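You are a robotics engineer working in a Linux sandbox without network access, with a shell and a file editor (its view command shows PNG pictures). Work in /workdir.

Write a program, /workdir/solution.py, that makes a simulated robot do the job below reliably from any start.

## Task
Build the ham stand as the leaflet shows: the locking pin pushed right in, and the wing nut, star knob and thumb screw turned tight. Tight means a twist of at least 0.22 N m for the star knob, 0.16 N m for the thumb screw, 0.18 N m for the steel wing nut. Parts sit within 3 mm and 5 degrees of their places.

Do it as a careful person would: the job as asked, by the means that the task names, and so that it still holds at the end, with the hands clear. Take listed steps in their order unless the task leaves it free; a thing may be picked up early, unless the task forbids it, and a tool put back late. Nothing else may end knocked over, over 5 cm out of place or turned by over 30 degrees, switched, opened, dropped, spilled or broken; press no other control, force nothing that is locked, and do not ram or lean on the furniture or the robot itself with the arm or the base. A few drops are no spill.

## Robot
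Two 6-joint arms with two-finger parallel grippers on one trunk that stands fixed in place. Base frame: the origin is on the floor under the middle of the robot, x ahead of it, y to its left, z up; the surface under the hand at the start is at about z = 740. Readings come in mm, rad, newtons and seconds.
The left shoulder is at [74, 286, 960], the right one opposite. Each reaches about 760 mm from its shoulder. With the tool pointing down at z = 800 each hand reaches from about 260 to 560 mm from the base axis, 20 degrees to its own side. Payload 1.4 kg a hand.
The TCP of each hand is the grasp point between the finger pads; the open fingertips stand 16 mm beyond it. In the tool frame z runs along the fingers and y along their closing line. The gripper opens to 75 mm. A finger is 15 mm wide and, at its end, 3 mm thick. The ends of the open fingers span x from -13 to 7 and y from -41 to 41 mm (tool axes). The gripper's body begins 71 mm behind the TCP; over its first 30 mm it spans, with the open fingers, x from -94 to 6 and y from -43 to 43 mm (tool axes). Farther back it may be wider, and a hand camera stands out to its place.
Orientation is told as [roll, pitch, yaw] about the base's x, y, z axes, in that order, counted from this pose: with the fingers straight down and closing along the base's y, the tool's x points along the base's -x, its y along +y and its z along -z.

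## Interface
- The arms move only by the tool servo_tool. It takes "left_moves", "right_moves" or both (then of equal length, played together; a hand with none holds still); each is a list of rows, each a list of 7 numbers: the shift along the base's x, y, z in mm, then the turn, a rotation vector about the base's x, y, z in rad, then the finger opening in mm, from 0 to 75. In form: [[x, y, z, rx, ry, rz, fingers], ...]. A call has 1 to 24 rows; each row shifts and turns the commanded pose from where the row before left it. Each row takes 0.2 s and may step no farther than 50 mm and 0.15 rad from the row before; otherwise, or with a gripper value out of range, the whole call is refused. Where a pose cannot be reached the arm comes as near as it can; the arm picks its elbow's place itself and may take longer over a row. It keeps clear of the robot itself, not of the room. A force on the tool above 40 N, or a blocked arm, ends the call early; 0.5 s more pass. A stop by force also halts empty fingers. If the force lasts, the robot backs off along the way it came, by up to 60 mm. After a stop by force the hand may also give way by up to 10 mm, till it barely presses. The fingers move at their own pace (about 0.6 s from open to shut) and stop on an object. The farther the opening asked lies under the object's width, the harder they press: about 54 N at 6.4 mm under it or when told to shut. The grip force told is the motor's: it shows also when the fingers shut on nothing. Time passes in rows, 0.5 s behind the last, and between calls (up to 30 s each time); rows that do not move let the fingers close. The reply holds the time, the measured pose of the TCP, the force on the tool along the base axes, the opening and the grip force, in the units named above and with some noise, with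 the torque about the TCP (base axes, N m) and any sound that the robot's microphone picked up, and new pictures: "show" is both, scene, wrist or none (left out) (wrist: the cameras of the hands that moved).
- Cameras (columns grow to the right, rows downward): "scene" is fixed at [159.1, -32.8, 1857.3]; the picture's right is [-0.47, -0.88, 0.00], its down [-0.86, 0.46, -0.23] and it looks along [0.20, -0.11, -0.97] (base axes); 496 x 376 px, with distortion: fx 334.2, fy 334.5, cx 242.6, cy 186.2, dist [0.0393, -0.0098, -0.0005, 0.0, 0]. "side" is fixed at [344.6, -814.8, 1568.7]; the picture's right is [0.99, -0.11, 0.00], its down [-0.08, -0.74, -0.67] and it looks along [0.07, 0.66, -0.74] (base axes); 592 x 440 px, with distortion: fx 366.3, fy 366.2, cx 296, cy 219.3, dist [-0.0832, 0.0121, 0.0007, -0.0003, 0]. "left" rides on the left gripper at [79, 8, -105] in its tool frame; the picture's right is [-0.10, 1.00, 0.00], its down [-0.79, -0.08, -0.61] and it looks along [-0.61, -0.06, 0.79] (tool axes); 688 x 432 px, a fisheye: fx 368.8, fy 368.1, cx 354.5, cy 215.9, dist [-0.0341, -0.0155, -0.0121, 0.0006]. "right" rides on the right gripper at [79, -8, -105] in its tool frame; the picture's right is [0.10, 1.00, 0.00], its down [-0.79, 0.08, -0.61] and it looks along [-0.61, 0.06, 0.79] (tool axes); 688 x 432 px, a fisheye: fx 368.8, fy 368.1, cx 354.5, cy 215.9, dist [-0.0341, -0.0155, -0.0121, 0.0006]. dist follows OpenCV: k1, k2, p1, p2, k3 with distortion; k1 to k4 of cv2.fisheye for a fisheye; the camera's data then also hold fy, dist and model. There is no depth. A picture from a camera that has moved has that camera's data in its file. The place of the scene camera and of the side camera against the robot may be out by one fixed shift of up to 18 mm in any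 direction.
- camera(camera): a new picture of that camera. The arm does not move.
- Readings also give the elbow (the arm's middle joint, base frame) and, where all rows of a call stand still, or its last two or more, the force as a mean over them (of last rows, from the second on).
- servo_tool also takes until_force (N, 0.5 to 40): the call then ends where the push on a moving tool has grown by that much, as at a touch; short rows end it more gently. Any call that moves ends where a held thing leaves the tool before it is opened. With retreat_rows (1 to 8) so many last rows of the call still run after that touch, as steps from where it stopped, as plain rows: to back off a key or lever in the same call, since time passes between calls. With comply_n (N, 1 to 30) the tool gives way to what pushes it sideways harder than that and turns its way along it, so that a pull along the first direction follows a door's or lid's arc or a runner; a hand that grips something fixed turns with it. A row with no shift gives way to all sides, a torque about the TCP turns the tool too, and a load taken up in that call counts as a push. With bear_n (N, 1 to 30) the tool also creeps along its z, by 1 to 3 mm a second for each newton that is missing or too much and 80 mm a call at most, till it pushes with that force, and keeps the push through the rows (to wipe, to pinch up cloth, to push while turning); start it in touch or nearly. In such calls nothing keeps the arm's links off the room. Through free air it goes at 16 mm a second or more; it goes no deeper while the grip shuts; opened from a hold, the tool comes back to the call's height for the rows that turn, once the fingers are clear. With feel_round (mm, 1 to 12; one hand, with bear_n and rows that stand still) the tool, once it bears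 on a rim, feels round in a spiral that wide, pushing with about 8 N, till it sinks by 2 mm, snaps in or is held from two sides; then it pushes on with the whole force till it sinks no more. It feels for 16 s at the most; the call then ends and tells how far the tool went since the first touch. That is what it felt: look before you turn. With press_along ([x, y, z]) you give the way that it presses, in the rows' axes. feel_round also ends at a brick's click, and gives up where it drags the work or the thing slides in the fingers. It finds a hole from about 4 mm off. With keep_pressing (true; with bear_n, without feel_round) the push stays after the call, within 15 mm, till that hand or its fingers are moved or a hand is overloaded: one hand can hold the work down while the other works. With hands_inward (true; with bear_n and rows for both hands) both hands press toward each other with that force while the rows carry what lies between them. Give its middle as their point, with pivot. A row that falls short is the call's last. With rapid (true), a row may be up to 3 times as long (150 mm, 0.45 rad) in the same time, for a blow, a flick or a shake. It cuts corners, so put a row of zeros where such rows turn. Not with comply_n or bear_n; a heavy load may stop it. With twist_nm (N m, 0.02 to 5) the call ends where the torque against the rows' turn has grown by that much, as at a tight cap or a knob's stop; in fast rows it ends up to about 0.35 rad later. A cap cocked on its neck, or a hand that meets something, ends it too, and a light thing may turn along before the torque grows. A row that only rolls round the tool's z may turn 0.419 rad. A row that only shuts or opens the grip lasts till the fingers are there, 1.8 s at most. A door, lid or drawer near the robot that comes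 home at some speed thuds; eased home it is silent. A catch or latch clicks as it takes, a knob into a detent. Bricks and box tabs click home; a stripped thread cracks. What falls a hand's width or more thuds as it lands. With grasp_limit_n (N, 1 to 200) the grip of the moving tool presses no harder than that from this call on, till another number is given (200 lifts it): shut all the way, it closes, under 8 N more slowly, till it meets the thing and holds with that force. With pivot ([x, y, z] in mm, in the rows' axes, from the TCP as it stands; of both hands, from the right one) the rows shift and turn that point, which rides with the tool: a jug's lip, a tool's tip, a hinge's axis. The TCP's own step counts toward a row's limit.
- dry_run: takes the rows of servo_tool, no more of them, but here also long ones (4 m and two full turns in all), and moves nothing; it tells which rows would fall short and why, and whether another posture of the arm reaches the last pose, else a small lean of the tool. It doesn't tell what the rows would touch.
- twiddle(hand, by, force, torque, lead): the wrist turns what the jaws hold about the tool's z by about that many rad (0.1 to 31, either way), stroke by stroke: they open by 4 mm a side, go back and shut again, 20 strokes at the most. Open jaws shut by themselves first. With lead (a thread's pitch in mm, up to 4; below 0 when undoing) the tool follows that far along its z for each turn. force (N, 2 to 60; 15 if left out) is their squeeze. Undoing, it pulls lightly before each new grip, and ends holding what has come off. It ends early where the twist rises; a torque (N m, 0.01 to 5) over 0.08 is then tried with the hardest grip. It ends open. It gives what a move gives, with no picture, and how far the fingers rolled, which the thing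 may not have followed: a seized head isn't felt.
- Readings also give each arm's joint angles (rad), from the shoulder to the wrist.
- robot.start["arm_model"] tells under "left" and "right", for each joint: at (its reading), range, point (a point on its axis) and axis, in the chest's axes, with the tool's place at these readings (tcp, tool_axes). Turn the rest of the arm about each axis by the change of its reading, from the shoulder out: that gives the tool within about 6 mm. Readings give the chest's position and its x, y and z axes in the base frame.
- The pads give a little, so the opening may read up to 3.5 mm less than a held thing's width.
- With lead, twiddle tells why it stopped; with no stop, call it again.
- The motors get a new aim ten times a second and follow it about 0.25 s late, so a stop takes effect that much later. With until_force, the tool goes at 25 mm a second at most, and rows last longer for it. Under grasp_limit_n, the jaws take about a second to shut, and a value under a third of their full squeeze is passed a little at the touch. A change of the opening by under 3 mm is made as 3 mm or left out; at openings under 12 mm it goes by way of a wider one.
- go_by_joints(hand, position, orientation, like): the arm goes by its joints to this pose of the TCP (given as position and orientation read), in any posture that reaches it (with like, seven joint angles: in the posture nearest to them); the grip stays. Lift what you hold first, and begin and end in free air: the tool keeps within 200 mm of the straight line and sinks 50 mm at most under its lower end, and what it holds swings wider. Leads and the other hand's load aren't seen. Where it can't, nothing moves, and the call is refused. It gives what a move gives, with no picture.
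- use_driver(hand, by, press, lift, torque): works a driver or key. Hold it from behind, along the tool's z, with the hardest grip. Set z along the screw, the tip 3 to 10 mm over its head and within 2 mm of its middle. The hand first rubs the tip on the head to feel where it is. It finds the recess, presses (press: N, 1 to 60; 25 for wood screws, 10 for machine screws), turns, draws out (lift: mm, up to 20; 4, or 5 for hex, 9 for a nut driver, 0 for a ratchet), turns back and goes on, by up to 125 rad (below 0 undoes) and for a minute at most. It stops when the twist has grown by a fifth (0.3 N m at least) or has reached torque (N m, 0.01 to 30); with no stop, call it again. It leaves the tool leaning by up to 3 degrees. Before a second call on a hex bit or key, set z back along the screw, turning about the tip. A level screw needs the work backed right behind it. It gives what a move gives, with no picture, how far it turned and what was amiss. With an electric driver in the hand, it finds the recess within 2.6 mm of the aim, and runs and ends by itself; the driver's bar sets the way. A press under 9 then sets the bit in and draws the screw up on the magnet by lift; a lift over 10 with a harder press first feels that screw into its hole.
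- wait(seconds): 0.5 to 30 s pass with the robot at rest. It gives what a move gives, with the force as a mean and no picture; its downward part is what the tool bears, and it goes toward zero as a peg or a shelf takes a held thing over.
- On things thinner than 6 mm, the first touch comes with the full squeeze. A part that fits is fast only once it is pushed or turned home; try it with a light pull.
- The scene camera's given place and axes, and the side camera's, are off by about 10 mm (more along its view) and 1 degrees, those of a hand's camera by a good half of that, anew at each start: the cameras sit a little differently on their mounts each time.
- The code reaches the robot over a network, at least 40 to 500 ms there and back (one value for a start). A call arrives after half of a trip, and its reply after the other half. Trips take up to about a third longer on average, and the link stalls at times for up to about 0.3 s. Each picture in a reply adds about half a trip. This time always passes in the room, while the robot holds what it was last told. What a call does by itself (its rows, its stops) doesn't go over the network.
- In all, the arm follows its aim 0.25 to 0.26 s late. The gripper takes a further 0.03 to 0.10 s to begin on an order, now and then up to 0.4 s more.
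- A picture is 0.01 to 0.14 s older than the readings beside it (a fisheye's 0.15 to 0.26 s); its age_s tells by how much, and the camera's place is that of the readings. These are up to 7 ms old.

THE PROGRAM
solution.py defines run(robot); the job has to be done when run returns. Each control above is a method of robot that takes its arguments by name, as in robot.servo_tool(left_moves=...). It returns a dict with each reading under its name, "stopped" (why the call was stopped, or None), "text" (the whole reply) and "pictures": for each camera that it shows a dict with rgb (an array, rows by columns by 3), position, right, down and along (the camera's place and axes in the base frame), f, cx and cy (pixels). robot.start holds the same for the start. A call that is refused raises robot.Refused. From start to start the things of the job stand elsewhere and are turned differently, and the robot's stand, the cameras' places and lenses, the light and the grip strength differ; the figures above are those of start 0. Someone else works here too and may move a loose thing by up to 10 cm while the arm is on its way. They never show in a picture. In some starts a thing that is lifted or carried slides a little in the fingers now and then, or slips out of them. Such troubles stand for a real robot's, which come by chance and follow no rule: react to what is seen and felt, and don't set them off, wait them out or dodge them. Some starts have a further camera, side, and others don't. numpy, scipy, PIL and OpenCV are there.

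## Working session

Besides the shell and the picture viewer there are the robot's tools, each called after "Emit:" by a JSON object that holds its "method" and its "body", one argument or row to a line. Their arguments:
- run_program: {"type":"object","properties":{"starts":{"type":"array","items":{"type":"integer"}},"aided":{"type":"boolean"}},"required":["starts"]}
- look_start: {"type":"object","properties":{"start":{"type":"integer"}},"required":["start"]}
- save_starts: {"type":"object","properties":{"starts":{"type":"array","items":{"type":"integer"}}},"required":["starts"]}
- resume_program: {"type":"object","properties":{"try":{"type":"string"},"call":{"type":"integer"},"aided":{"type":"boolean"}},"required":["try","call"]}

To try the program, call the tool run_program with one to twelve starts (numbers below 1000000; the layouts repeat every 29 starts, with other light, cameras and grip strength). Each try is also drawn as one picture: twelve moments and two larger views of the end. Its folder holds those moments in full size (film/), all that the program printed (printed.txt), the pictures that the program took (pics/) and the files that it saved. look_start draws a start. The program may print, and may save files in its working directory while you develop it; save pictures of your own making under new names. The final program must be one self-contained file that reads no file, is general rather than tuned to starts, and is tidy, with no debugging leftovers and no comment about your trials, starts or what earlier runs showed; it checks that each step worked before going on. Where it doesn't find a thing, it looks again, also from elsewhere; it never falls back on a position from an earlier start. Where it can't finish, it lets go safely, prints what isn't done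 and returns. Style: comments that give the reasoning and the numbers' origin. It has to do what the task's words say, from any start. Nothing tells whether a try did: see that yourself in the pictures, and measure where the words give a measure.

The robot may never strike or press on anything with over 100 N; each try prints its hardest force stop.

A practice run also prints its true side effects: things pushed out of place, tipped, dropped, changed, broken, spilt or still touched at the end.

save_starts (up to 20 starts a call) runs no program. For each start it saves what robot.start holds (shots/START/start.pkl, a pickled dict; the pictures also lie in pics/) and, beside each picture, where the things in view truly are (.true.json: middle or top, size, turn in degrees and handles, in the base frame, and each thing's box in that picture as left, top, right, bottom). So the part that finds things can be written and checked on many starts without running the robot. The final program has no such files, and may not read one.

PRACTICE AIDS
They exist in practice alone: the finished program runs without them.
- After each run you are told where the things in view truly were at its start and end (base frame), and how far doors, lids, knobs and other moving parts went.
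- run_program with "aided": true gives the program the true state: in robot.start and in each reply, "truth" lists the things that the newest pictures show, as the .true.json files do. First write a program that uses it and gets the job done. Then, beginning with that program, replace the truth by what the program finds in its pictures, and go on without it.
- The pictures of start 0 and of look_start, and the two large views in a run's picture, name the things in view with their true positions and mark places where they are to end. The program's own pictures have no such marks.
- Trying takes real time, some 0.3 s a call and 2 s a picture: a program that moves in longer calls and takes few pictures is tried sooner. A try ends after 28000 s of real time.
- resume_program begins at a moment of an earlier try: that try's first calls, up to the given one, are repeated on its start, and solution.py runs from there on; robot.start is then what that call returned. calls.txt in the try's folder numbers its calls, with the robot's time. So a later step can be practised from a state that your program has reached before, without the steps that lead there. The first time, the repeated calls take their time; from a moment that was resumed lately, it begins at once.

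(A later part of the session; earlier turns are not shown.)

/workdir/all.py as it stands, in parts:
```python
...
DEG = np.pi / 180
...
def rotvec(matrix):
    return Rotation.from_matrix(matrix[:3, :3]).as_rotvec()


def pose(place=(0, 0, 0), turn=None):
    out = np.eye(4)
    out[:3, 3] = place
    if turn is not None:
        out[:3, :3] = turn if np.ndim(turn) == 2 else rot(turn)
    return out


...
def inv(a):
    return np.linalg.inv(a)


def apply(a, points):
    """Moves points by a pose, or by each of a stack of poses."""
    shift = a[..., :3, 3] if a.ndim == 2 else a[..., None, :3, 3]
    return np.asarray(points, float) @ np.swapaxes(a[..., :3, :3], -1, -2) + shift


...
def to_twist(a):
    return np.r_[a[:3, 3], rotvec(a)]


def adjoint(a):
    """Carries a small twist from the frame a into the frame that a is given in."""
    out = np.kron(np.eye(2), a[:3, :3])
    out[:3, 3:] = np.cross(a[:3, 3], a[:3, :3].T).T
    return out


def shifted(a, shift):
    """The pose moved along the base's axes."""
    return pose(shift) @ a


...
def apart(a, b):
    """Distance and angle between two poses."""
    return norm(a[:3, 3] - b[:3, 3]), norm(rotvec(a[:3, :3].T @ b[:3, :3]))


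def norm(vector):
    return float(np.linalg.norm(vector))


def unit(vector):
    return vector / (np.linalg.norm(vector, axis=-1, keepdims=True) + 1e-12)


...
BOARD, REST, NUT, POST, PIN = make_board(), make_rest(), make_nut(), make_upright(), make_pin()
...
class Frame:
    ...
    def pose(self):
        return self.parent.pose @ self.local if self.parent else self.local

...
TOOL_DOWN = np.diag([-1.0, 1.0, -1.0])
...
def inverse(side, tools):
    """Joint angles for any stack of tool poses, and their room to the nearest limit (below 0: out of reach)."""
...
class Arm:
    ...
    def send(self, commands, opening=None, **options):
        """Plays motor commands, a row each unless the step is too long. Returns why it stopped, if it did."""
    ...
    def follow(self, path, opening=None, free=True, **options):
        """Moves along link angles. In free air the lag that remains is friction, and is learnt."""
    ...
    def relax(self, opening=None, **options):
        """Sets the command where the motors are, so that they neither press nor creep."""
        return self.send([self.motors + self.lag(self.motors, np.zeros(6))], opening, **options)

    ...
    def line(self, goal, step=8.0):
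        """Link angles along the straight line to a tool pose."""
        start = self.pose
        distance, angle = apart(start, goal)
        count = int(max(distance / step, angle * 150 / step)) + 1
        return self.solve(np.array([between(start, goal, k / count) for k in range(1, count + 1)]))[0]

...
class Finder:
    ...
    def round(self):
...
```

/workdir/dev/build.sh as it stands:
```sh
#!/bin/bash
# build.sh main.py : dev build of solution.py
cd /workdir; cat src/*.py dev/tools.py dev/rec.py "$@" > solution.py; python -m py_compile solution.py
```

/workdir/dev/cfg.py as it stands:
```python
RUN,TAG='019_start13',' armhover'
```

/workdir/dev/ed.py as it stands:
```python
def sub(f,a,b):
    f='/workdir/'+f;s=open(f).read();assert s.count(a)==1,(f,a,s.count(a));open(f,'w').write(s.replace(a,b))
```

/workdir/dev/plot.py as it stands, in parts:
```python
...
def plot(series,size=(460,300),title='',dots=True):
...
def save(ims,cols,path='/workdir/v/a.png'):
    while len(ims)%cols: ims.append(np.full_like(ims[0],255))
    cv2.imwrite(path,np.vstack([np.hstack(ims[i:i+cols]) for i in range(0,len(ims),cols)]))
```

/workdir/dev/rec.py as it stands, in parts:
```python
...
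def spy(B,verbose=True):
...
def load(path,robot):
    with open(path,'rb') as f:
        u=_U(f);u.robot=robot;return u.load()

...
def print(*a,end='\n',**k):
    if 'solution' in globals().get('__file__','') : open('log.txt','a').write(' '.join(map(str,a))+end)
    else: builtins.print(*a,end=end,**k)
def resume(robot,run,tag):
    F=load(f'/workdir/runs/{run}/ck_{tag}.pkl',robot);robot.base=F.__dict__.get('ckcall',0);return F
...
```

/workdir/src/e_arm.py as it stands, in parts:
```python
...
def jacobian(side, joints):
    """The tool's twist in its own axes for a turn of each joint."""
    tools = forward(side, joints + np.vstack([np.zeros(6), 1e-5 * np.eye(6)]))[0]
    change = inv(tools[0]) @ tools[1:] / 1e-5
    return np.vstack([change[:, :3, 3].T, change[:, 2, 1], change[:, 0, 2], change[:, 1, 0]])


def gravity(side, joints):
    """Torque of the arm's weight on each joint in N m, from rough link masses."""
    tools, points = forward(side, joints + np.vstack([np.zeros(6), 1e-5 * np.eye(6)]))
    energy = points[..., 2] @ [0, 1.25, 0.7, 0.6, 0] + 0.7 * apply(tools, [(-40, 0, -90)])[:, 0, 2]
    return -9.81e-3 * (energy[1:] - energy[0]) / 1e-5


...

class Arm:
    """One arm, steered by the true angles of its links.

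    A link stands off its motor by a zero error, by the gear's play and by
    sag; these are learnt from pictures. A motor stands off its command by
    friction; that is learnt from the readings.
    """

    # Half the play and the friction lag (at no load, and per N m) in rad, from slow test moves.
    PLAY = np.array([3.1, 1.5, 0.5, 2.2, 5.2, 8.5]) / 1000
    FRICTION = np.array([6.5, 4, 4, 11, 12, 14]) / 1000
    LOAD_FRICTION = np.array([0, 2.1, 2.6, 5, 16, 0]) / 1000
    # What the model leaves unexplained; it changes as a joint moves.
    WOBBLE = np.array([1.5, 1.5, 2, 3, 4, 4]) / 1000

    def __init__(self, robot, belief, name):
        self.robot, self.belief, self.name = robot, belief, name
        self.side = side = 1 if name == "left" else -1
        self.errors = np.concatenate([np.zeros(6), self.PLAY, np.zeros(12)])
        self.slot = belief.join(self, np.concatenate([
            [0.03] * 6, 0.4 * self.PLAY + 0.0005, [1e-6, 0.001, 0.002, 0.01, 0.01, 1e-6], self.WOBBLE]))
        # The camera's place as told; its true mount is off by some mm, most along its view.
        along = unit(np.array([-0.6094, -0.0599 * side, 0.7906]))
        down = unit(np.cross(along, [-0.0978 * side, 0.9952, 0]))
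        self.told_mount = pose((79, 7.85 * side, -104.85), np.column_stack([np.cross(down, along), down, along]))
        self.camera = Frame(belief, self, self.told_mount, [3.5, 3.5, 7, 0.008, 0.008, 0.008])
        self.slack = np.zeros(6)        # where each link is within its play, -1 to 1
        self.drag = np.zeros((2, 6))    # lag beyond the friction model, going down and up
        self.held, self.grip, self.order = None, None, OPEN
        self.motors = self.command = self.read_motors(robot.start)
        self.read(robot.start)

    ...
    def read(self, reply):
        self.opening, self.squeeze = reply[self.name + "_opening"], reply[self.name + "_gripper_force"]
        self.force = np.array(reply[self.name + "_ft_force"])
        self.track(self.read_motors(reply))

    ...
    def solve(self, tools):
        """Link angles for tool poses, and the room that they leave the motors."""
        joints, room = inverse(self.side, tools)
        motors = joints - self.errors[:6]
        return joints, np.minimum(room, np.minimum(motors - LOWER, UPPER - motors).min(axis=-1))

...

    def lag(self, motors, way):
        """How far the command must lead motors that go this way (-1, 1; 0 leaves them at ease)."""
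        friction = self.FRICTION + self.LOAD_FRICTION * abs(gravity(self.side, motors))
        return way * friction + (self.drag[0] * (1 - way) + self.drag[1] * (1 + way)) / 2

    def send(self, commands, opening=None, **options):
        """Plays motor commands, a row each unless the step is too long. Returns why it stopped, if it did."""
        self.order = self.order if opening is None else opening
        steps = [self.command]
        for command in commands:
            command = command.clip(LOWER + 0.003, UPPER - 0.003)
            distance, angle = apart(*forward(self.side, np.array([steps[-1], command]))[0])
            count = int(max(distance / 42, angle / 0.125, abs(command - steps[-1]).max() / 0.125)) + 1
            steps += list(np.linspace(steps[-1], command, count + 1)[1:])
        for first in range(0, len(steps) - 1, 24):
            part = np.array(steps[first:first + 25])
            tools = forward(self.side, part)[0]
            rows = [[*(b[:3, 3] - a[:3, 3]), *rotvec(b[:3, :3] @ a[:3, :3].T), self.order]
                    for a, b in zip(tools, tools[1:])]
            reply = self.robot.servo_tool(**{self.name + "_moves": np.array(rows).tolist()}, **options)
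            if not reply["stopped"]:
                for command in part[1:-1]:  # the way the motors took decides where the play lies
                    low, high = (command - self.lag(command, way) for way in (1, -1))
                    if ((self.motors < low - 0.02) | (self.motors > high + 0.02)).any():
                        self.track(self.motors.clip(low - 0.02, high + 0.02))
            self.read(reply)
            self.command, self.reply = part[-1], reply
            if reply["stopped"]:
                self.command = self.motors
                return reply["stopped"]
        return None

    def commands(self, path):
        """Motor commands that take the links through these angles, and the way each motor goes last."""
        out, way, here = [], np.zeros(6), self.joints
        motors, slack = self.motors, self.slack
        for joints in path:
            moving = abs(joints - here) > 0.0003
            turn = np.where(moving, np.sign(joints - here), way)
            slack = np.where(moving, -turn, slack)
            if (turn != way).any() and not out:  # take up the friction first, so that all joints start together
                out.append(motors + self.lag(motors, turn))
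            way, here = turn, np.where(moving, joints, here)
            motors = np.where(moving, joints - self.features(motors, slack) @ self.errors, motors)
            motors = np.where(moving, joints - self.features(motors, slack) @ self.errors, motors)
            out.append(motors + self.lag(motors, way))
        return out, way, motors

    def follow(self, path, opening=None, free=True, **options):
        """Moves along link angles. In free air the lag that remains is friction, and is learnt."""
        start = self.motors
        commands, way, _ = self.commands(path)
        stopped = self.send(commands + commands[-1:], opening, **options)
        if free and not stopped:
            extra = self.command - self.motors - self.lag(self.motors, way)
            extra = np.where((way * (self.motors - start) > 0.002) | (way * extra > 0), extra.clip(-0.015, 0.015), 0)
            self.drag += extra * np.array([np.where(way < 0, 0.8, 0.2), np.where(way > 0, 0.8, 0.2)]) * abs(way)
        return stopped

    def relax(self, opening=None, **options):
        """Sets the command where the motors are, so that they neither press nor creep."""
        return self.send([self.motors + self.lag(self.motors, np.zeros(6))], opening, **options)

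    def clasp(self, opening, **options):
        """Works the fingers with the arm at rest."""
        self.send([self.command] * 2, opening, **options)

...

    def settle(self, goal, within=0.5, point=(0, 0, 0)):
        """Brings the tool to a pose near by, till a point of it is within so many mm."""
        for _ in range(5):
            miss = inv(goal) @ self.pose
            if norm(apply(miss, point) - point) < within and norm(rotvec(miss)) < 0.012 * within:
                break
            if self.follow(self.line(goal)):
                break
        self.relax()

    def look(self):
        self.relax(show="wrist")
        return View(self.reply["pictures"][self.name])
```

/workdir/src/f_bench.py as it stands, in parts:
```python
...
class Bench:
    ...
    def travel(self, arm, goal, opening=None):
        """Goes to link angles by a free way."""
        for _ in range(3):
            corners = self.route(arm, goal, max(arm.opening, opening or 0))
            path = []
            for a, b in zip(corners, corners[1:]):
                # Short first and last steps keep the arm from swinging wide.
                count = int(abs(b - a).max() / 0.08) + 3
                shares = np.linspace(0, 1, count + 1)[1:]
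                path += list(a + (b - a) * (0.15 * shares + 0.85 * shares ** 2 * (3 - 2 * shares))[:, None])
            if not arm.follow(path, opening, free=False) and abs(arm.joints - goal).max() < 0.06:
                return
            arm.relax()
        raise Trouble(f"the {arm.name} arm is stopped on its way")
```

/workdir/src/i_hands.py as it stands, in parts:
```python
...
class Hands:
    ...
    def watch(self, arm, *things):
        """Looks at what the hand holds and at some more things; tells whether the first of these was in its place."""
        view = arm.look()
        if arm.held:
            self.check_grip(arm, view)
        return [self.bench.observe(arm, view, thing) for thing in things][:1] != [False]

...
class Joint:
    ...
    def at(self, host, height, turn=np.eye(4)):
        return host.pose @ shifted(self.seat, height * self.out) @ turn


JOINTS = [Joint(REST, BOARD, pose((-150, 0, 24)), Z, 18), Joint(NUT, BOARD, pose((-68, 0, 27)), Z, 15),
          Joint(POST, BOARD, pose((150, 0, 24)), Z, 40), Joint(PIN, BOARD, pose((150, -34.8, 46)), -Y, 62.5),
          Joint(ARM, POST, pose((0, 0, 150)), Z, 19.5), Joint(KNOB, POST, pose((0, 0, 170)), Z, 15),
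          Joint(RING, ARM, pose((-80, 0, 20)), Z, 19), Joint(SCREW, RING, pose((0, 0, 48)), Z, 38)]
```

Emit:
{"method": "resume_program", "body": {
  "try": "019_start13",
  "call": 162,
  "aided": true
}}

```text
start 13: the program ran to its end; ended at 386 s after 14 calls; force stops 0; side effects: jamonero arm is still touched; picture: runs/022_start13/film.png
truly, at the start (base frame, mm): stand board middle [483.0, -39.0, 772.0], turned -101.0 degrees; spiked rest middle [366.0, 333.0, 765.0], turned 14.0 degrees; upright middle [740.0, 240.0, 832.0], turned -100.0 degrees; locking pin middle [304.0, -95.0, 751.0], turned 5.0 degrees; wooden arm middle [466.0, -438.0, 750.0], turned -175.0 degrees; hoof ring middle [541.0, 321.0, 818.0], turned -93.0 degrees; steel wing nut middle [312.0, -11.0, 747.0], turned -110.0 degrees; star knob middle [422.0, -320.0, 751.0], turned -101.0 degrees; thumb screw middle [532.0, 200.0, 748.0], turned 82.0 degrees; pine holder middle [541.0, 326.0, 762.0], turned -93.0 degrees
truly, at the end (base frame, mm): stand board middle [483.0, -39.0, 772.0], turned -101.0 degrees; spiked rest middle [522.0, 69.0, 799.0], turned -100.0 degrees; upright middle [454.0, -185.0, 857.0], turned -101.0 degrees; locking pin middle [304.0, -95.0, 751.0], turned 5.0 degrees; wooden arm middle [461.0, -144.0, 923.0], turned -102.0 degrees; hoof ring middle [541.0, 321.0, 818.0], turned -93.0 degrees; steel wing nut middle [312.0, -11.0, 747.0], turned -110.0 degrees; star knob middle [422.0, -320.0, 751.0], turned -101.0 degrees; thumb screw middle [532.0, 200.0, 748.0], turned 82.0 degrees; leaflet middle [715.0, -259.0, 873.0], turned -80.0 degrees; pine holder middle [541.0, 326.0, 762.0], turned -93.0 degrees
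```

```bash
cd /workdir; cat runs/022*/log.txt
```

```text
err [-0.5  0.5  2.1  0.2  0.2 -0. ]
clock: 384.5
 ['clock: 384.5', "right joints allow a turn about the tool's z of: [3.142, -0.873]", 'the right tool went since the first touch: [-2.9, 0.9, -0.7]'] 19.600000000000023
after [ -1.1   4.6 -10.4   4.5  -3.8   0.2] [0.1 0.2 8.1]
end [  0.4   9.9 -17.5   9.1  -8.6   0.3] wooden arm in board [107.3  -1.6 183. ] yaw -1 tilt 6 foot [907.0, 938.0] [-1.3 -2.9 18. ]
calls 15 pics 0 real 19 robot 18 clock 385.7
```

View /workdir/runs/022_start13/film.png

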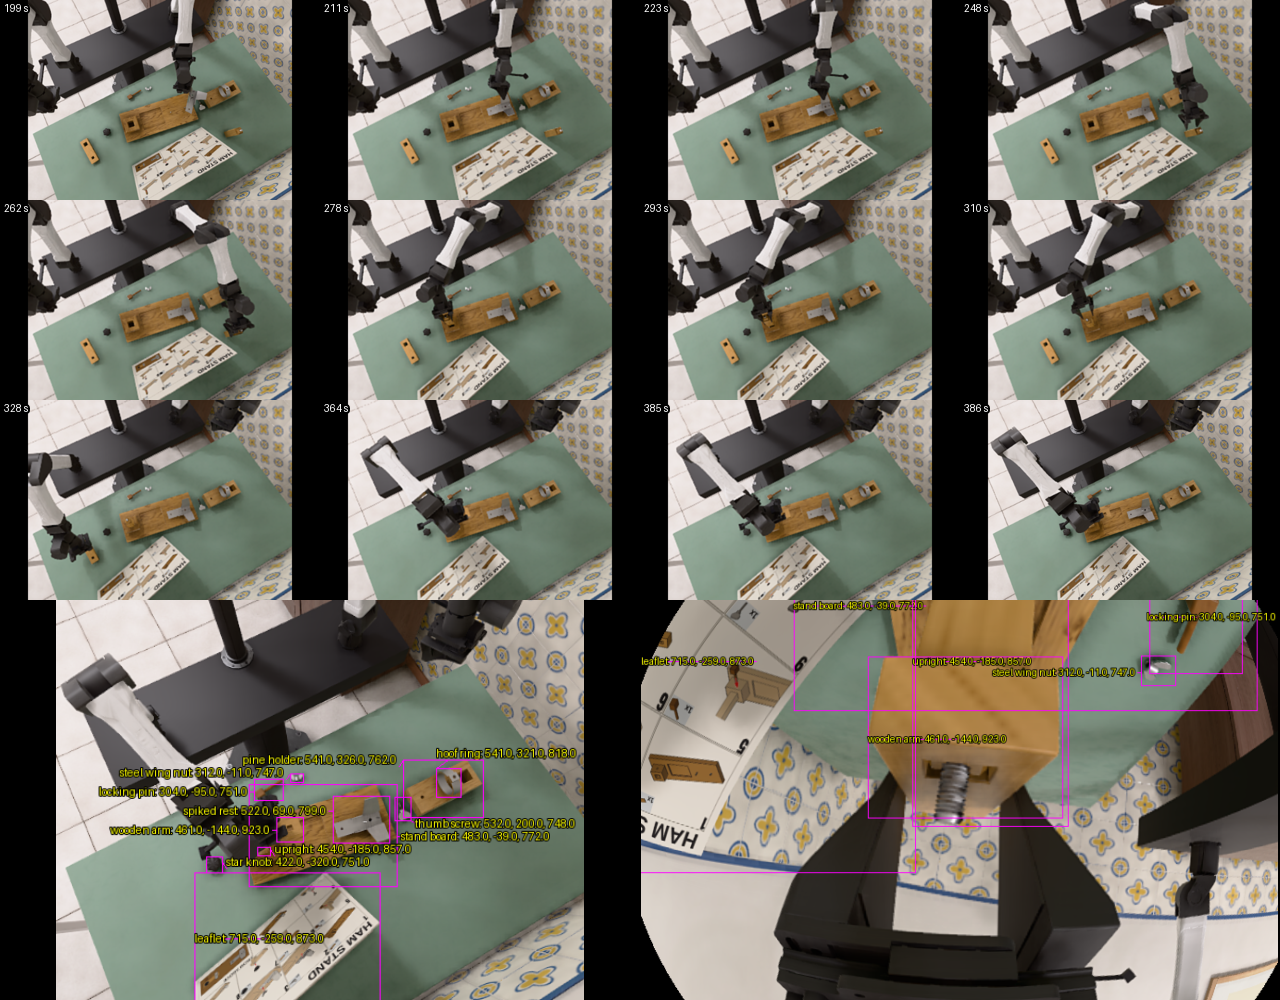

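```bash
cd /workdir; cat > dev/m5.py <<'EOF'
@guarded
def run(robot):
    H=resume(robot,'019_start13','resthover');B=H.bench
    arm=[a for a in B.arms if a.held][0];D=[]
    arm.follow(arm.line(shifted(arm.pose,40*Z)),free=False)
    c0=arm.motors.copy();bias=np.array([-2,-10,-14,-35,-4,-6])/1000;F=np.array([5,21,16,20,11,10])/1000
    def to(c,n=1,tag=0):
        arm.send([c]*n);D.append((tag,robot.last['clock'],*c,*arm.motors,*arm.force))
    sgn=np.array([1,-1,1,-1,1,1])
    for k,(w,st) in enumerate([(1,1.5),(-1,1.5),(1,1.5),(-1,3),(1,3),(-1,6),(1,6)]):
        for s in np.arange(-30,30.1,st)*w:
            to(c0+bias+sgn*(s/1000+w*F),1,k)
    np.save('stair.npy',np.array(D))
EOF
dev/build.sh dev/m5.py
```

```text
(no output)
```

Emit:
{"method": "resume_program", "body": {
  "try": "019_start13",
  "call": 66
}}

```text
start 13: the program ran to its end; ended at 352 s after 188 calls; force stops 0; side effects: jamonero rest is still touched; picture: runs/023_start13/film.png
truly, at the start (base frame, mm): stand board middle [483.0, -39.0, 772.0], turned -101.0 degrees; spiked rest middle [366.0, 333.0, 765.0], turned 14.0 degrees; upright middle [740.0, 240.0, 832.0], turned -100.0 degrees; locking pin middle [304.0, -95.0, 751.0], turned 5.0 degrees; wooden arm middle [466.0, -438.0, 750.0], turned -175.0 degrees; hoof ring middle [541.0, 321.0, 818.0], turned -93.0 degrees; steel wing nut middle [312.0, -11.0, 747.0], turned -110.0 degrees; star knob middle [422.0, -320.0, 751.0], turned -101.0 degrees; thumb screw middle [532.0, 200.0, 748.0], turned 82.0 degrees; pine holder middle [541.0, 326.0, 762.0], turned -93.0 degrees
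truly, at the end (base frame, mm): stand board middle [483.0, -39.0, 772.0], turned -101.0 degrees; spiked rest middle [471.0, 84.0, 836.0], turned -100.0 degrees; upright middle [740.0, 240.0, 832.0], turned -100.0 degrees; locking pin middle [304.0, -95.0, 751.0], turned 5.0 degrees; wooden arm middle [466.0, -438.0, 750.0], turned -175.0 degrees; hoof ring middle [541.0, 321.0, 818.0], turned -93.0 degrees; steel wing nut middle [312.0, -11.0, 747.0], turned -110.0 degrees; star knob middle [422.0, -320.0, 751.0], turned -101.0 degrees; thumb screw middle [532.0, 200.0, 748.0], turned 82.0 degrees; pine holder middle [541.0, 326.0, 762.0], turned -93.0 degrees; leaflet middle [737.0, -73.0, 873.0], turned -91.0 degrees
```

```bash
cd /workdir; cat > /tmp/p.py <<'EOF'
import sys;sys.path.insert(0,'/workdir/dev')
from plot import *
D=np.load('/workdir/runs/023_start13/stair.npy');c0=D[20,8:14];ims=[]
for j in range(6):
    S=[]
    for tag in range(7):
        d=D[D[:,0]==tag][1:]
        S.append((1000*(d[:,8+j]-c0[j]),1000*(d[:,2+j]-d[:,8+j])))
    ims.append(plot(S,size=(680,330),title=f'j{j+1} lag vs motor'))
save(ims,2)
EOF
python /tmp/p.py
```

```text
(no output)
```

View /workdir/v/a.png

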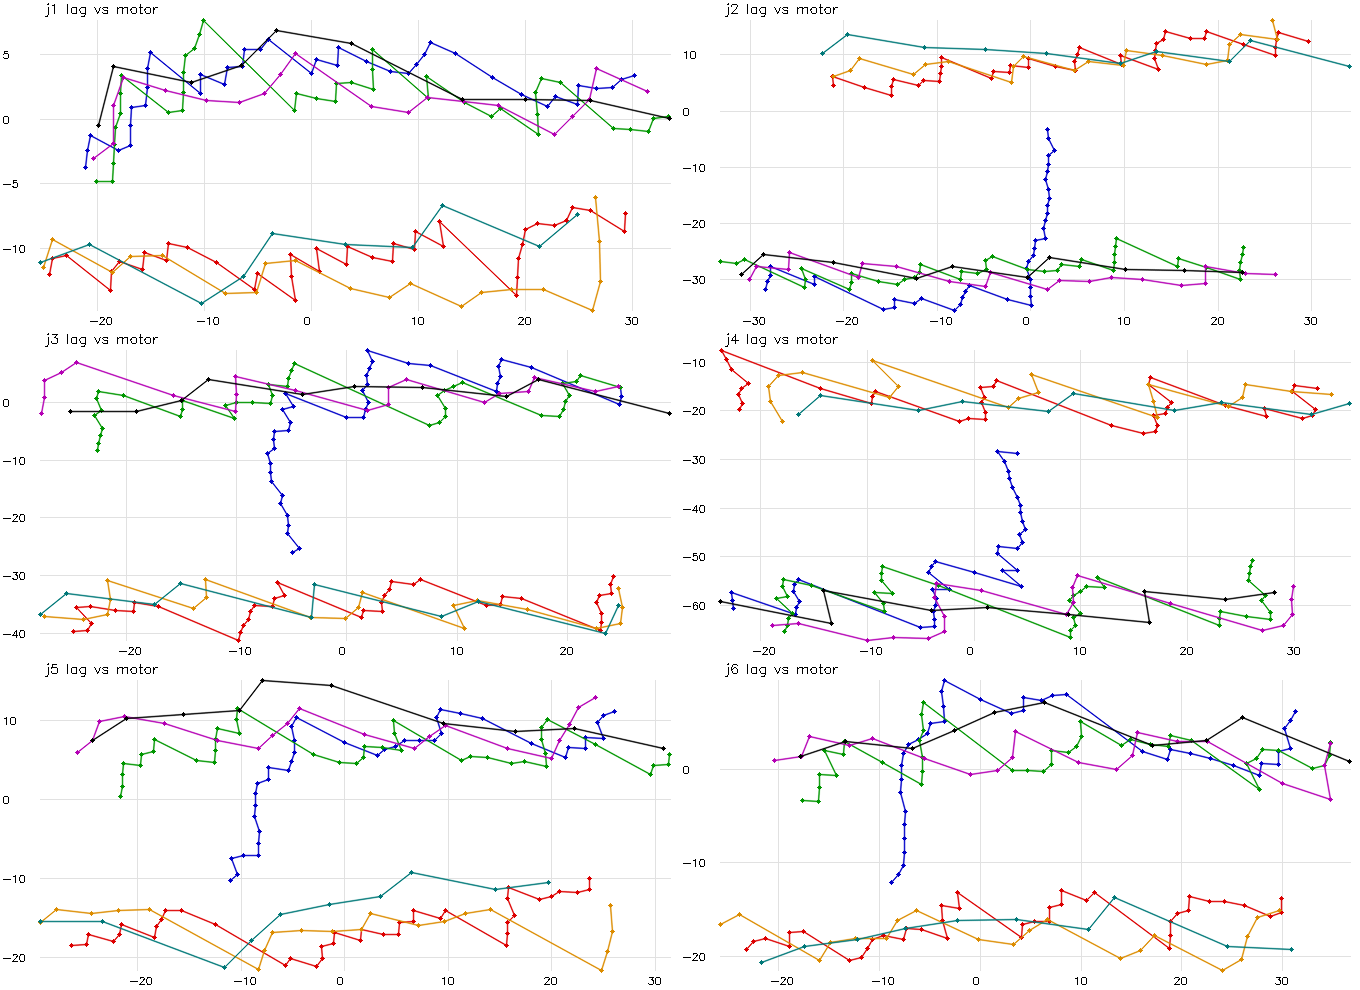

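```bash
cd /workdir; cat > dev/m5.py <<'EOF'
@guarded
def run(robot):
    H=resume(robot,'019_start13','resthover');B=H.bench
    arm=[a for a in B.arms if a.held][0];D=[]
    arm.follow(arm.line(shifted(arm.pose,40*Z)),free=False)
    c0=arm.motors.copy();bias=np.array([-4,-10,-17,-39,-4,-7])/1000;F=np.array([7,19,18,20,12,10])/1000
    rng=np.random.default_rng(1)
    for k,name in enumerate(['run15 1row','run15 3rows','run8 1row','run30 1row','run30 3rows','kick 3','plain 3','decay']):
        E=[];W=[]
        for i in range(22):
            w=np.array([1,-1,1,-1,1,1])*(1 if i<11 else -1);t=c0+rng.normal(0,.002,6);at=lambda q,w:q+bias+w*F
            if name[:3]=='run':
                b=int(name[3:].split()[0])/1000;n=int(name.split()[1][0]);s=t-w*b
                cs=[at(s,-w)]*2+[at(s,.6*w)]+[at(s+w*b*(m+1)/n,w) for m in range(n)]
            elif name=='decay':
                cs=[at(t+w*s*a/1000,w*s) for a,s in((12,1),(10,-1),(7,1),(4,-1),(0,1)) for _ in range(1)]
            else:
                t=arm.motors+w*.003
                cs=[at(t,w)+w*.008,at(t,w)-w*.004] if name[0]=='k' else [at(t,w)]
            arm.send(cs);E.append(1000*(arm.motors-t)*w)
        E=np.array(E);a,b=E[1:11],E[12:]
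        print(f'{name:12} mean',a.mean(0).round(1),b.mean(0).round(1),'sd',np.sqrt((a.var(0,ddof=1)+b.var(0,ddof=1))/2).round(1),'dsd',(np.r_[np.diff(a,axis=0),np.diff(b,axis=0)].std(0)/1.41).round(1))
    M=[]
    arm.relax()
    for i in range(15):
        arm.send([arm.command]);r=robot.last
        axes = Rotation.from_euler("xyz", r[arm.name + "_orientation"]).as_matrix() @ TOOL_DOWN
        M.append(np.r_[inverse(arm.side, pose(r[arm.name + "_position"], axes))[0],np.delete(r[arm.name + "_joint angles"], 2),np.array(r[arm.name + "_position"])/1000])
    print('noise',1000*np.std(M,axis=0))
EOF
dev/build.sh dev/m5.py
```

```text
(no output)
```

Emit:
{"method": "resume_program", "body": {
  "try": "019_start13",
  "call": 66
}}

```text
start 13: the program ran to its end; ended at 464 s after 193 calls; force stops 0; side effects: jamonero rest is still touched; picture: runs/024_start13/film.png
truly, at the start (base frame, mm): stand board middle [483.0, -39.0, 772.0], turned -101.0 degrees; spiked rest middle [366.0, 333.0, 765.0], turned 14.0 degrees; upright middle [740.0, 240.0, 832.0], turned -100.0 degrees; locking pin middle [304.0, -95.0, 751.0], turned 5.0 degrees; wooden arm middle [466.0, -438.0, 750.0], turned -175.0 degrees; hoof ring middle [541.0, 321.0, 818.0], turned -93.0 degrees; steel wing nut middle [312.0, -11.0, 747.0], turned -110.0 degrees; star knob middle [422.0, -320.0, 751.0], turned -101.0 degrees; thumb screw middle [532.0, 200.0, 748.0], turned 82.0 degrees; pine holder middle [541.0, 326.0, 762.0], turned -93.0 degrees
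truly, at the end (base frame, mm): stand board middle [483.0, -39.0, 772.0], turned -101.0 degrees; spiked rest middle [475.0, 90.0, 826.0], turned -101.0 degrees; upright middle [740.0, 240.0, 832.0], turned -100.0 degrees; locking pin middle [304.0, -95.0, 751.0], turned 5.0 degrees; wooden arm middle [466.0, -438.0, 750.0], turned -175.0 degrees; hoof ring middle [541.0, 321.0, 818.0], turned -93.0 degrees; steel wing nut middle [312.0, -11.0, 747.0], turned -110.0 degrees; star knob middle [422.0, -320.0, 751.0], turned -101.0 degrees; thumb screw middle [532.0, 200.0, 748.0], turned 82.0 degrees; pine holder middle [541.0, 326.0, 762.0], turned -93.0 degrees; leaflet middle [737.0, -73.0, 873.0], turned -91.0 degrees
```

```bash
cd /workdir; cat runs/024*/log.txt
```

```text
run15 1row   mean [-4.8 -1.8 -3.2 -7.9 -4.6 -3.5] [ 0.7 -0.   4.   1.5 -1.3 -3.6] sd [2.4 2.7 2.7 3.3 2.3 2.4] dsd [2.2 1.8 2.9 2.6 2.2 2.3]
run15 3rows  mean [ -2.1   2.5  -5.2 -12.9  -0.3   1.3] [ 1.6 -7.5  2.7 10.3 -1.7 -3.2] sd [1.7 2.  2.8 3.4 2.4 1.8] dsd [1.7 1.7 2.9 3.6 2.3 1.8]
run8 1row    mean [ -2.2   6.4  -0.3 -10.6  -0.8   0.4] [-0.9 -7.7 -2.   5.5 -2.6 -4. ] sd [1.9 1.5 2.8 3.6 2.1 2. ] dsd [1.5 1.2 2.7 2.6 1.8 1.8]
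run30 1row   mean [  1.1   6.1  -0.4 -18.1  -4.3  -4.1] [ 0.  -7.8  3.9  1.4 -5.5 -8.9] sd [2.8 2.7 3.5 4.  2.6 2.2] dsd [2.3 2.3 3.5 4.2 1.8 2. ]
run30 3rows  mean [  0.9   7.8  -4.6 -18.2   0.1   0.3] [-0.4 -6.3  5.3  9.  -3.5 -5.4] sd [2.  1.3 2.4 2.8 2.5 2.4] dsd [2.  1.3 2.6 2.9 2.4 2.3]
kick 3       mean [ 0.9  9.6 -1.5 -3.5  1.   2.8] [ 0.7 -1.1  8.6 15.8  1.2  1.6] sd [2.1 1.2 2.6 2.8 2.4 1.6] dsd [1.4 0.7 1.7 2.2 1.4 1.5]
plain 3      mean [ 0.3  4.9 -3.1 -3.3  1.3  0.6] [ 1.  -1.6  5.1 11.   0.9  1.3] sd [1.7 2.  3.5 4.2 2.  1.8] dsd [1.8 1.6 4.2 3.5 2.1 1.6]
decay        mean [ 3.8 15.2  1.1 -8.   6.   5.2] [ 5.4 -0.4 13.7 20.9  4.6  3.2] sd [1.6 2.  2.9 3.4 1.9 2.1] dsd [1.3 1.6 2.2 3.  1.9 2.1]
noise [0.307 0.201 1.047 1.338 0.359 0.386 0.    0.499 0.632 0.    0.    0.    0.326 0.096 0.348]
calls 194 pics 0 real 108 robot 107 clock 463.6
```

```bash
cd /workdir; python - <<'EOF'
import sys;sys.path.insert(0,'dev')
from ed import sub
f='src/e_arm.py'
sub(f,'''class Arm:
    """One arm, steered''','''class Friction:
    """How far each motor trails its command: an offset from load and drift, and friction either way.

    A small Kalman filter per joint learns the offset and the friction's scale.
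    """

    # From slow test moves, in rad: the lag at no load and per N m, and its scatter from move to move.
    IDLE = np.array([6.5, 4, 4, 11, 11, 11]) / 1000
    PER_LOAD = np.array([0, 2.3, 2.8, 6, 12, 0]) / 1000
    SCATTER = np.array([2, 1.8, 2.8, 3.3, 2.2, 2]) / 1000

    def __init__(self, side):
        self.side = side
        self.state, self.doubt = np.tile([0.0, 1.0], (6, 1)), np.tile(np.diag([0.005, 0.2]) ** 2, (6, 1, 1))

    def slopes(self, motors, way):
        return np.column_stack([np.ones(6), way * (self.IDLE + self.PER_LOAD * abs(gravity(self.side, motors)))])

    def lag(self, motors, way=np.zeros(6)):
        """How far the command must lead motors that go this way (-1, 1; 0 leaves them at ease)."""
        return (self.slopes(motors, way) * self.state).sum(axis=1)

    def blur(self, amount):
        self.doubt += (self.SCATTER[:, None, None] * np.diag([1, 0]) + np.diag([0, 0.02])) ** 2 * amount

    def learn(self, motors, way, lag):
        slopes = self.slopes(motors, way)
        spread = np.einsum("jab,jb->ja", self.doubt, slopes)
        gain = spread * (abs(way) / ((slopes * spread).sum(axis=1) + self.SCATTER ** 2))[:, None]
        self.state += gain * (lag - self.lag(motors, way)).clip(-0.03, 0.03)[:, None]
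        self.doubt -= gain[:, :, None] * spread[:, None]


class Arm:
    """One arm, steered''')
sub(f,'''    # Half the play and the friction lag (at no load, and per N m) in rad, from slow test moves.
    PLAY = np.array([3.1, 1.5, 0.5, 2.2, 5.2, 8.5]) / 1000
    FRICTION = np.array([6.5, 4, 4, 11, 12, 14]) / 1000
    LOAD_FRICTION = np.array([0, 2.1, 2.6, 5, 16, 0]) / 1000
''','''    # Half the play in rad, from slow test moves.
    PLAY = np.array([3.1, 1.5, 0.5, 2.2, 5.2, 8.5]) / 1000
''')
sub(f,'''        self.drag = np.zeros((2, 6))    # lag beyond the friction model, going down and up
''','''        self.friction = Friction(side)
''')
s=open(f).read()
a=s.index('    def lag(self, motors, way):\n        """How far the command must lead motors that go this way (-1, 1; 0 leaves them at ease)."""\n        friction = self.FRICTION');b=s.index('    def send(')
s=s[:a]+s[b:]
s=s.replace('self.lag(command, way)','self.friction.lag(command, way)').replace('motors + self.lag(motors, turn)','motors + self.friction.lag(motors, turn)').replace('out.append(motors + self.lag(motors, way))','out.append(motors + self.friction.lag(motors, way))')
a=s.index('    def follow(');b=s.index('    def clasp(')
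s=s[:a]+'''    def follow(self, path, opening=None, free=True, **options):
        """Moves along link angles. In free air the lag that remains is friction, and is learnt."""
        start = self.motors
        commands, way, _ = self.commands(path)
        stopped = self.send(commands + commands[-1:], opening, **options)
        self.friction.blur(0.15 + 8 * norm(self.motors - start))
        if free and not stopped:
            self.friction.learn(self.motors, way, self.command - self.motors)
        return stopped

    def relax(self, opening=None, **options):
        """Sets the command where the motors are, so that they neither press nor creep."""
        return self.send([self.motors + self.friction.lag(self.motors)], opening, **options)

'''+s[b:]
a=s.index('    def settle(');b=s.index('    def look(')
s=s[:a]+'''    def settle(self, goal, within=0.7, point=(0, 0, 0), loose=None):
        """Brings a point of the tool within so many mm of its place at a pose near by; along loose it may miss thrice that.

        Each joint that moves stops a little at random, so only as few of them move as it takes.
        """
        weights = np.diag([1, 1, 1, 50, 50, 50.0])
        if loose is not None:
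            loose = goal[:3, :3].T @ loose
            weights[:3, :3] -= 2 / 3 * np.outer(loose, loose)
        weights = weights @ adjoint(pose(-np.asarray(point, float)))
        subsets = np.array(list(itertools.product((0, 1), repeat=6))[1:])
        for _ in range(8):
            miss = weights @ to_twist(inv(self.pose) @ goal)
            if norm(miss) < within:
                break
            slopes = weights @ jacobian(self.side, self.joints)
            steps = np.linalg.pinv(slopes * subsets[:, None]) @ miss
            scatter = (slopes ** 2).sum(axis=0) * Friction.SCATTER ** 2
            step = steps[(((steps @ slopes.T - miss) ** 2).sum(axis=1) + subsets @ scatter).argmin()]
            if self.follow(np.linspace(self.joints, self.joints + step, int(norm(miss) / 8) + 2)[1:]):
                break

'''+s[b:]
open(f,'w').write(s)
sub('src/f_bench.py','if not arm.follow(path, opening, free=False) and','if not arm.follow(path, opening) and')
EOF
cat > dev/m4.py <<'EOF'
def tilt_err(a,b): return np.round(np.r_[(a[:3,3]-b[:3,3]),rotvec(a[:3,:3]@b[:3,:3].T)/DEG],1)
def wiggle(arm,start,shift,radius,rows=22,turns=3.5):
    out=unit(shift);u=unit(np.cross(out,[.6,.7,.3]));v=np.cross(out,u);s=np.linspace(0,1,rows+1)[1:];a=2*np.pi*turns*s+np.random.rand()*7
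    r=radius*np.minimum(1,np.minimum(s*4,(1-s)*8))
    return arm.follow(arm.solve(np.array([shifted(start,k*shift+q*(np.cos(b)*u+np.sin(b)*v)) for k,b,q in zip(s,a,r)]))[0],free=False)
@guarded
def run(robot):
    H=resume(robot,RUN,TAG);B=H.bench
    for a in B.arms: a.friction=Friction(a.side);a.friction.blur(30)
    arm=[a for a in B.arms if a.held][0];thing=arm.held;J=[j for j in JOINTS if j.kind is thing.kind][0];host=B.things[J.host];spy(B,False)
    turn=min(J.kind.same,key=lambda t:apart(J.at(host,0,t),thing.pose)[1])
    tool=lambda h:J.at(host,h,turn)@inv(thing.local)
    tip=np.array([82,0,0]) if J.kind is REST else np.zeros(3)
    err=lambda h:tilt_err(thing.pose@pose(tip),J.at(host,h,turn)@pose(tip))
    H.watch(arm,host)
    for i in range(8):
        n=len(robot.log);arm.settle(tool(J.stroke+7),2,apply(thing.local,tip),Z);H.watch(arm,host)
        arm.settle(tool(J.stroke+3),0.8,apply(thing.local,tip),Z);print(i,len(robot.log)-n,'hover',err(J.stroke),end=' ')
        wiggle(arm,tool(J.stroke+2),-8*Z,(0,2)[i%2]);print('in',err(J.stroke)[:3],end=' ')
        H.watch(arm,host);print('seen',err(J.stroke),len(robot.log)-1)
        arm.follow(arm.line(tool(J.stroke+7),3),free=False)
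    print(arm.friction.state.T*[[1000],[1]])
EOF
echo "RUN,TAG='019_start13','resthover'" > dev/cfg.py; dev/build.sh dev/cfg.py dev/m4.py
```

```text
(no output)
```

Emit:
{"method": "resume_program", "body": {
  "try": "019_start13",
  "call": 66
}}

```text
start 13: the program ran to its end; ended at 345 s after 89 calls; force stops 0; side effects: jamonero rest is still touched; picture: runs/025_start13/film.png
truly, at the start (base frame, mm): stand board middle [483.0, -39.0, 772.0], turned -101.0 degrees; spiked rest middle [366.0, 333.0, 765.0], turned 14.0 degrees; upright middle [740.0, 240.0, 832.0], turned -100.0 degrees; locking pin middle [304.0, -95.0, 751.0], turned 5.0 degrees; wooden arm middle [466.0, -438.0, 750.0], turned -175.0 degrees; hoof ring middle [541.0, 321.0, 818.0], turned -93.0 degrees; steel wing nut middle [312.0, -11.0, 747.0], turned -110.0 degrees; star knob middle [422.0, -320.0, 751.0], turned -101.0 degrees; thumb screw middle [532.0, 200.0, 748.0], turned 82.0 degrees; pine holder middle [541.0, 326.0, 762.0], turned -93.0 degrees
truly, at the end (base frame, mm): stand board middle [483.0, -39.0, 772.0], turned -101.0 degrees; spiked rest middle [502.0, 74.0, 811.0], turned -101.0 degrees; upright middle [740.0, 240.0, 832.0], turned -100.0 degrees; locking pin middle [304.0, -95.0, 751.0], turned 5.0 degrees; wooden arm middle [466.0, -438.0, 750.0], turned -175.0 degrees; hoof ring middle [541.0, 321.0, 818.0], turned -93.0 degrees; steel wing nut middle [312.0, -11.0, 747.0], turned -110.0 degrees; star knob middle [422.0, -320.0, 751.0], turned -101.0 degrees; thumb screw middle [532.0, 200.0, 748.0], turned 82.0 degrees; pine holder middle [541.0, 326.0, 762.0], turned -93.0 degrees; leaflet middle [737.0, -73.0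, 873.0], turned -91.0 degrees
```

```bash
cd /workdir; cat runs/025*/log.txt
```

```text
0 17 hover [-0.1  0.3  2.8 -0.8 -0.9 -0. ] in [-0.2 -0.2 -4.7] seen [ 0.  -0.3 -3.6  0.1 -0.7  0.2] 20
1 4 hover [-0.1 -0.5  3.6 -0.2 -0.2  0.2] in [-0.6  0.4 -6.8] seen [ 0.3  0.1 -5.1 -0.2 -0.4  0.2] 27
2 3 hover [-0.3  0.4  4.7 -0.3 -0.1 -0.1] in [-0.1 -0.4 -3.3] seen [ 0.  -0.5 -2.5  0.1 -0.8  0.2] 33
3 6 hover [-0.2  0.2  2.  -0.  -0.4  0.4] in [-1.6 -0.3 -6.1] seen [-0.  -0.3 -4.4  0.1 -0.5  0.1] 42
4 3 hover [-0.5 -0.1  3.2 -0.2 -0.3  0.1] in [-1.3 -2.  -1.8] seen [-0.7 -2.2 -0.5 -0.5 -0.9 -0.4] 48
5 11 hover [ 0.3 -0.4  4.6 -0.9 -1.3  0.2] in [-0.9  0.2 -4.4] seen [-0.1  0.5 -3.6 -0.1 -0.8  0. ] 62
6 10 hover [ 0.   0.7  4.6 -0.6 -1.3  0.4] in [-1.5 -1.1 -2.8] seen [-0.4 -1.2 -1.3 -0.3 -1.2 -0.3] 75
7 10 hover [-0.2 -0.3  4.4 -0.6 -0.8  0.2] in [-0.8 -0.  -5.8] seen [-0.1  0.2 -5.1 -0.  -0.1  0.1] 88
[[  0.      1.931 -25.19  -43.894  -7.48   -5.57 ]
 [  1.      1.004   1.041   1.265   1.037   0.848]]
calls 90 pics 0 real 99 robot 95 clock 345.4
```

```bash
cd /workdir; ls runs | tr '\n' ' '; echo; ls runs/*/rec.pkl | tr '\n' ' '; cat dev/f4.py; cat dev/m1.py; du -sh runs; df -h /workdir | tail -1; python - <<'EOF'
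import json,glob,re
for k in range(29):
    out=[]
    for f in glob.glob(f'/workdir/shots/{k}/pics/*.true.json'):
        d=json.load(open(f));d=d if isinstance(d,list) else d.get('things',d)
        out+=[t for t in d if t['name']=='leaflet']
    print(k,[(t['centre'],t['yaw'],t.get('size')) for t in out[:1]],end='; ')
EOF
```

```text
003_start8 004_start7 005_start0 006_start0 007_start0 008_start0 009_start0 010_start1 011_start0 011_start2 011_start7 012_start0 012_start13 012_start2 012_start21 012_start24 012_start7 013_start0 013_start13 013_start2 013_start21 013_start24 013_start7 014_start0 015_start0 016_start2 017_start2 018_start13 018_start20 018_start5 018_start6 019_start13 019_start20 019_start5 019_start6 020_start13 021_start13 022_start13 023_start13 024_start13 025_start13 
runs/011_start0/rec.pkl runs/011_start2/rec.pkl runs/011_start7/rec.pkl runs/012_start0/rec.pkl runs/012_start13/rec.pkl runs/012_start2/rec.pkl runs/012_start21/rec.pkl runs/012_start24/rec.pkl runs/012_start7/rec.pkl runs/013_start0/rec.pkl runs/013_start13/rec.pkl runs/013_start2/rec.pkl runs/013_start21/rec.pkl runs/013_start24/rec.pkl runs/013_start7/rec.pkl runs/016_start2/rec.pkl runs/017_start2/rec.pkl runs/018_start13/rec.pkl runs/018_start20/rec.pkl runs/018_start5/rec.pkl runs/018_start6/rec.pkl runs/019_start13/rec.pkl runs/019_start20/rec.pkl runs/019_start5/rec.pkl runs/019_start6/rec.pkl runs/020_start13/rec.pkl runs/021_start13/rec.pkl runs/022_start13/rec.pkl runs/023_start13/rec.pkl runs/024_start13/rec.pkl runs/025_start13/rec.pkl from f3 import *
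def fing(p):
    def lev(z,xb,xf,t):
        yi=p['y0']+p['k']*(16-z)/70
        return box((xb,xf),(yi,yi+t),(z,))
    A=lev(p['zt'],p['xb0'],p['xf0'],p['t0']);A2=lev(p['za'],p['xba'],p['xf'],p['ta'])
    B=lev(p['z1'],p['xb1'],p['xf'],p['t1']);C=lev(p['z2'],p['xb2'],p['xf2'],p['t2'])
    return [Solid(np.vstack([A,A2,B]),smooth=True),Solid(np.vstack([B,C]),smooth=True)]
PF=dict(y0=0.,k=3.,zt=16.,xb0=-4.,xf0=5.,xf=7.,xf2=7.,t0=1.8,za=8.,xba=-11.,ta=3.,z1=-13.,xb1=-29.,t1=5.,z2=-53.,xb2=-66.,t2=19.)
class Top:
    def __init__(s,z):s.z=z
    def hides(s,eye,pts,grow): return (pts[:,2]<s.z)|((pts[:,0]<-5)&(pts[:,2]<-30))
MIR=np.diag([1,-1,1,1.])
P=pics('008');G=[]
for h,i0 in(('right',80),('left',85)):
    G.append([h,inv(t4.mount(h))@pose([-2,-1 if h=='right' else -4,6]),[(View(P[i0+k][3]),o) for k,o in enumerate((75,55,35,15,0))],np.zeros(6)])
for s in range(1,30):
    st=pickle.load(open(f'../shots/{s}/start.pkl','rb'))
    for h in('left','right'): G.append([h,inv(t4.mount(h)),[(View(st['pictures'][h]),75)],np.zeros(6)])
sig=np.array([3,3,3,.012,.012,.012])
def items(g,S,M):
    out=[]
    for v,o in g[2]:
        A=[pose([0,o/2,0]),MIR@pose([0,o/2,0])]
        for k in(0,1): out.append((v,M,S@A[k],[(Top(-48),S@A[k],0),(M,S@A[1-k],0)]))
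    return out
M=Model(fing(PF),2)
for g in G:
    Mo=t4.mount(g[0])
    f=Fit(lambda x:items(g,from_twist(x)@inv(Mo),M),sig*1.3);g[3]=f.state
p=dict(PF);free=list(p);n=len(free)
for it,w in enumerate((3,2,2,1.5,1,.8,.7,.6,.6)):
    so=fing(p);M=Model(so,2);T=topo(so,2)
    D=[(tpts(fing({**p,k:p[k]+.001}),T)-M.points)/.001 for k in free]
    Js=[];pk=[];W=[];N=n+6*len(G);x0=np.r_[[(p[k]-PF[k])/3 for k in free],np.concatenate([g[3]/sig for g in G])]
    for a,g in enumerate(G):
        Mi=inv(t4.mount(g[0]));S=from_twist(g[3])@Mi
        nud=[items(g,from_twist(g[3]+.01*sig*e)@Mi,M) for e in np.eye(6)]
        for b,it_ in enumerate(items(g,S,M)):
            e=Edges(*it_,int(3*w+2));J=np.zeros((len(e.index),N));v=it_[0]
            for k in range(n): J[:,k]=((v.project(apply(it_[2],e.points+.01*D[k][e.index]))-e.pixels)*e.normals).sum(1)/.01*3
            for k in range(6): J[:,n+6*a+k]=e.shift(nud[k][b][2])/.01
            Js.append(J);pk.append(peaks(e.contrast,e.offsets));W.append(e.weight)
    J=np.vstack(Js);pl=np.vstack([a for a,b in pk]);st=np.vstack([b for a,b in pk]);W=np.concatenate(W);x=np.zeros(N)
    for _ in range(5):
        miss=pl-(J@x)[:,None];ch=st*np.exp(-.5*(miss/w)**2);tot=ch.sum(1);miss=(ch*miss).sum(1)/(tot+1e-9)
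        tr=W*tot**2/(tot+.1)/np.maximum(tot,.5);H=J.T@(J*tr[:,None])+np.eye(N);x+=np.linalg.solve(H,J.T@(tr*miss)-x-x0)
    for k in range(n):p[free[k]]+=x[k]*3
    for a,g in enumerate(G): g[3]=g[3]+x[n+6*a:n+6*a+6]*sig
    sd=np.sqrt(np.diag(np.linalg.inv(H)))[:n]*3
    print('support',round((W@ch.max(1))/W.sum(),3),'rms',round(np.sqrt(tr@miss**2/tr.sum()),3))
print(', '.join(f'{k}={p[k]:.2f}({s:.2f})' for k,s in zip(free,sd)))
A=np.array([g[3] for g in G]);print(A[:2],A.mean(0),A.std(0),A[2::2].mean(0),A[3::2].mean(0),sep='\n')
MM=pickle.load(open('mount008.pkl','rb'))
for h in('right','left'):print(to_twist(inv(MM[h])@t4.mount(h)))
print(np.sqrt(np.diag(np.linalg.inv(H)))[n:n+24].reshape(-1,6)*sig)
out=[]
for g in G[:6]:
    I=items(g,from_twist(g[3])@inv(t4.mount(g[0])),M)
    out.append(overlay(I[0][0],[i[1:] for i in I[:2]],size=(750,420)))
sheet(out,2)
def run(robot):
    robot=Recorder(robot);B=Bench(robot);F=Finder(B);spy(B,False)
    try:
        F.survey();print(B.area.ravel().round(),' | '.join(versus(t,robot.truth) for t in B.things.values()),'missing',11-len(B.things))
    finally: robot.save()
979M	runs
/dev/vda        252G  2.6G   79G   4% /
0 []; 1 []; 2 [([727.0, -21.0, 873.0], -104.0, [420.0, 193.0, 265.0])]; 3 [([722.0, -101.0, 873.0], -88.0, [420.0, 193.0, 265.0])]; 4 []; 5 []; 6 []; 7 []; 8 [([607.0, -201.0, 873.0], -90.0, [420.0, 193.0, 265.0])]; 9 []; 10 []; 11 []; 12 [([742.0, -11.0, 873.0], -92.0, [420.0, 193.0, 265.0])]; 13 []; 14 []; 15 []; 16 []; 17 []; 18 []; 19 [([576.0, -154.0, 873.0], -86.0, [420.0, 193.0, 265.0])]; 20 []; 21 []; 22 []; 23 [([711.0, 118.0, 873.0], -90.0, [420.0, 193.0, 265.0])]; 24 []; 25 [([730.0, -177.0, 873.0], -101.0, [420.0, 193.0, 265.0])]; 26 [([743.0, -229.0, 873.0], -90.0, [420.0, 193.0, 265.0])]; 27 []; 28 [];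 
```

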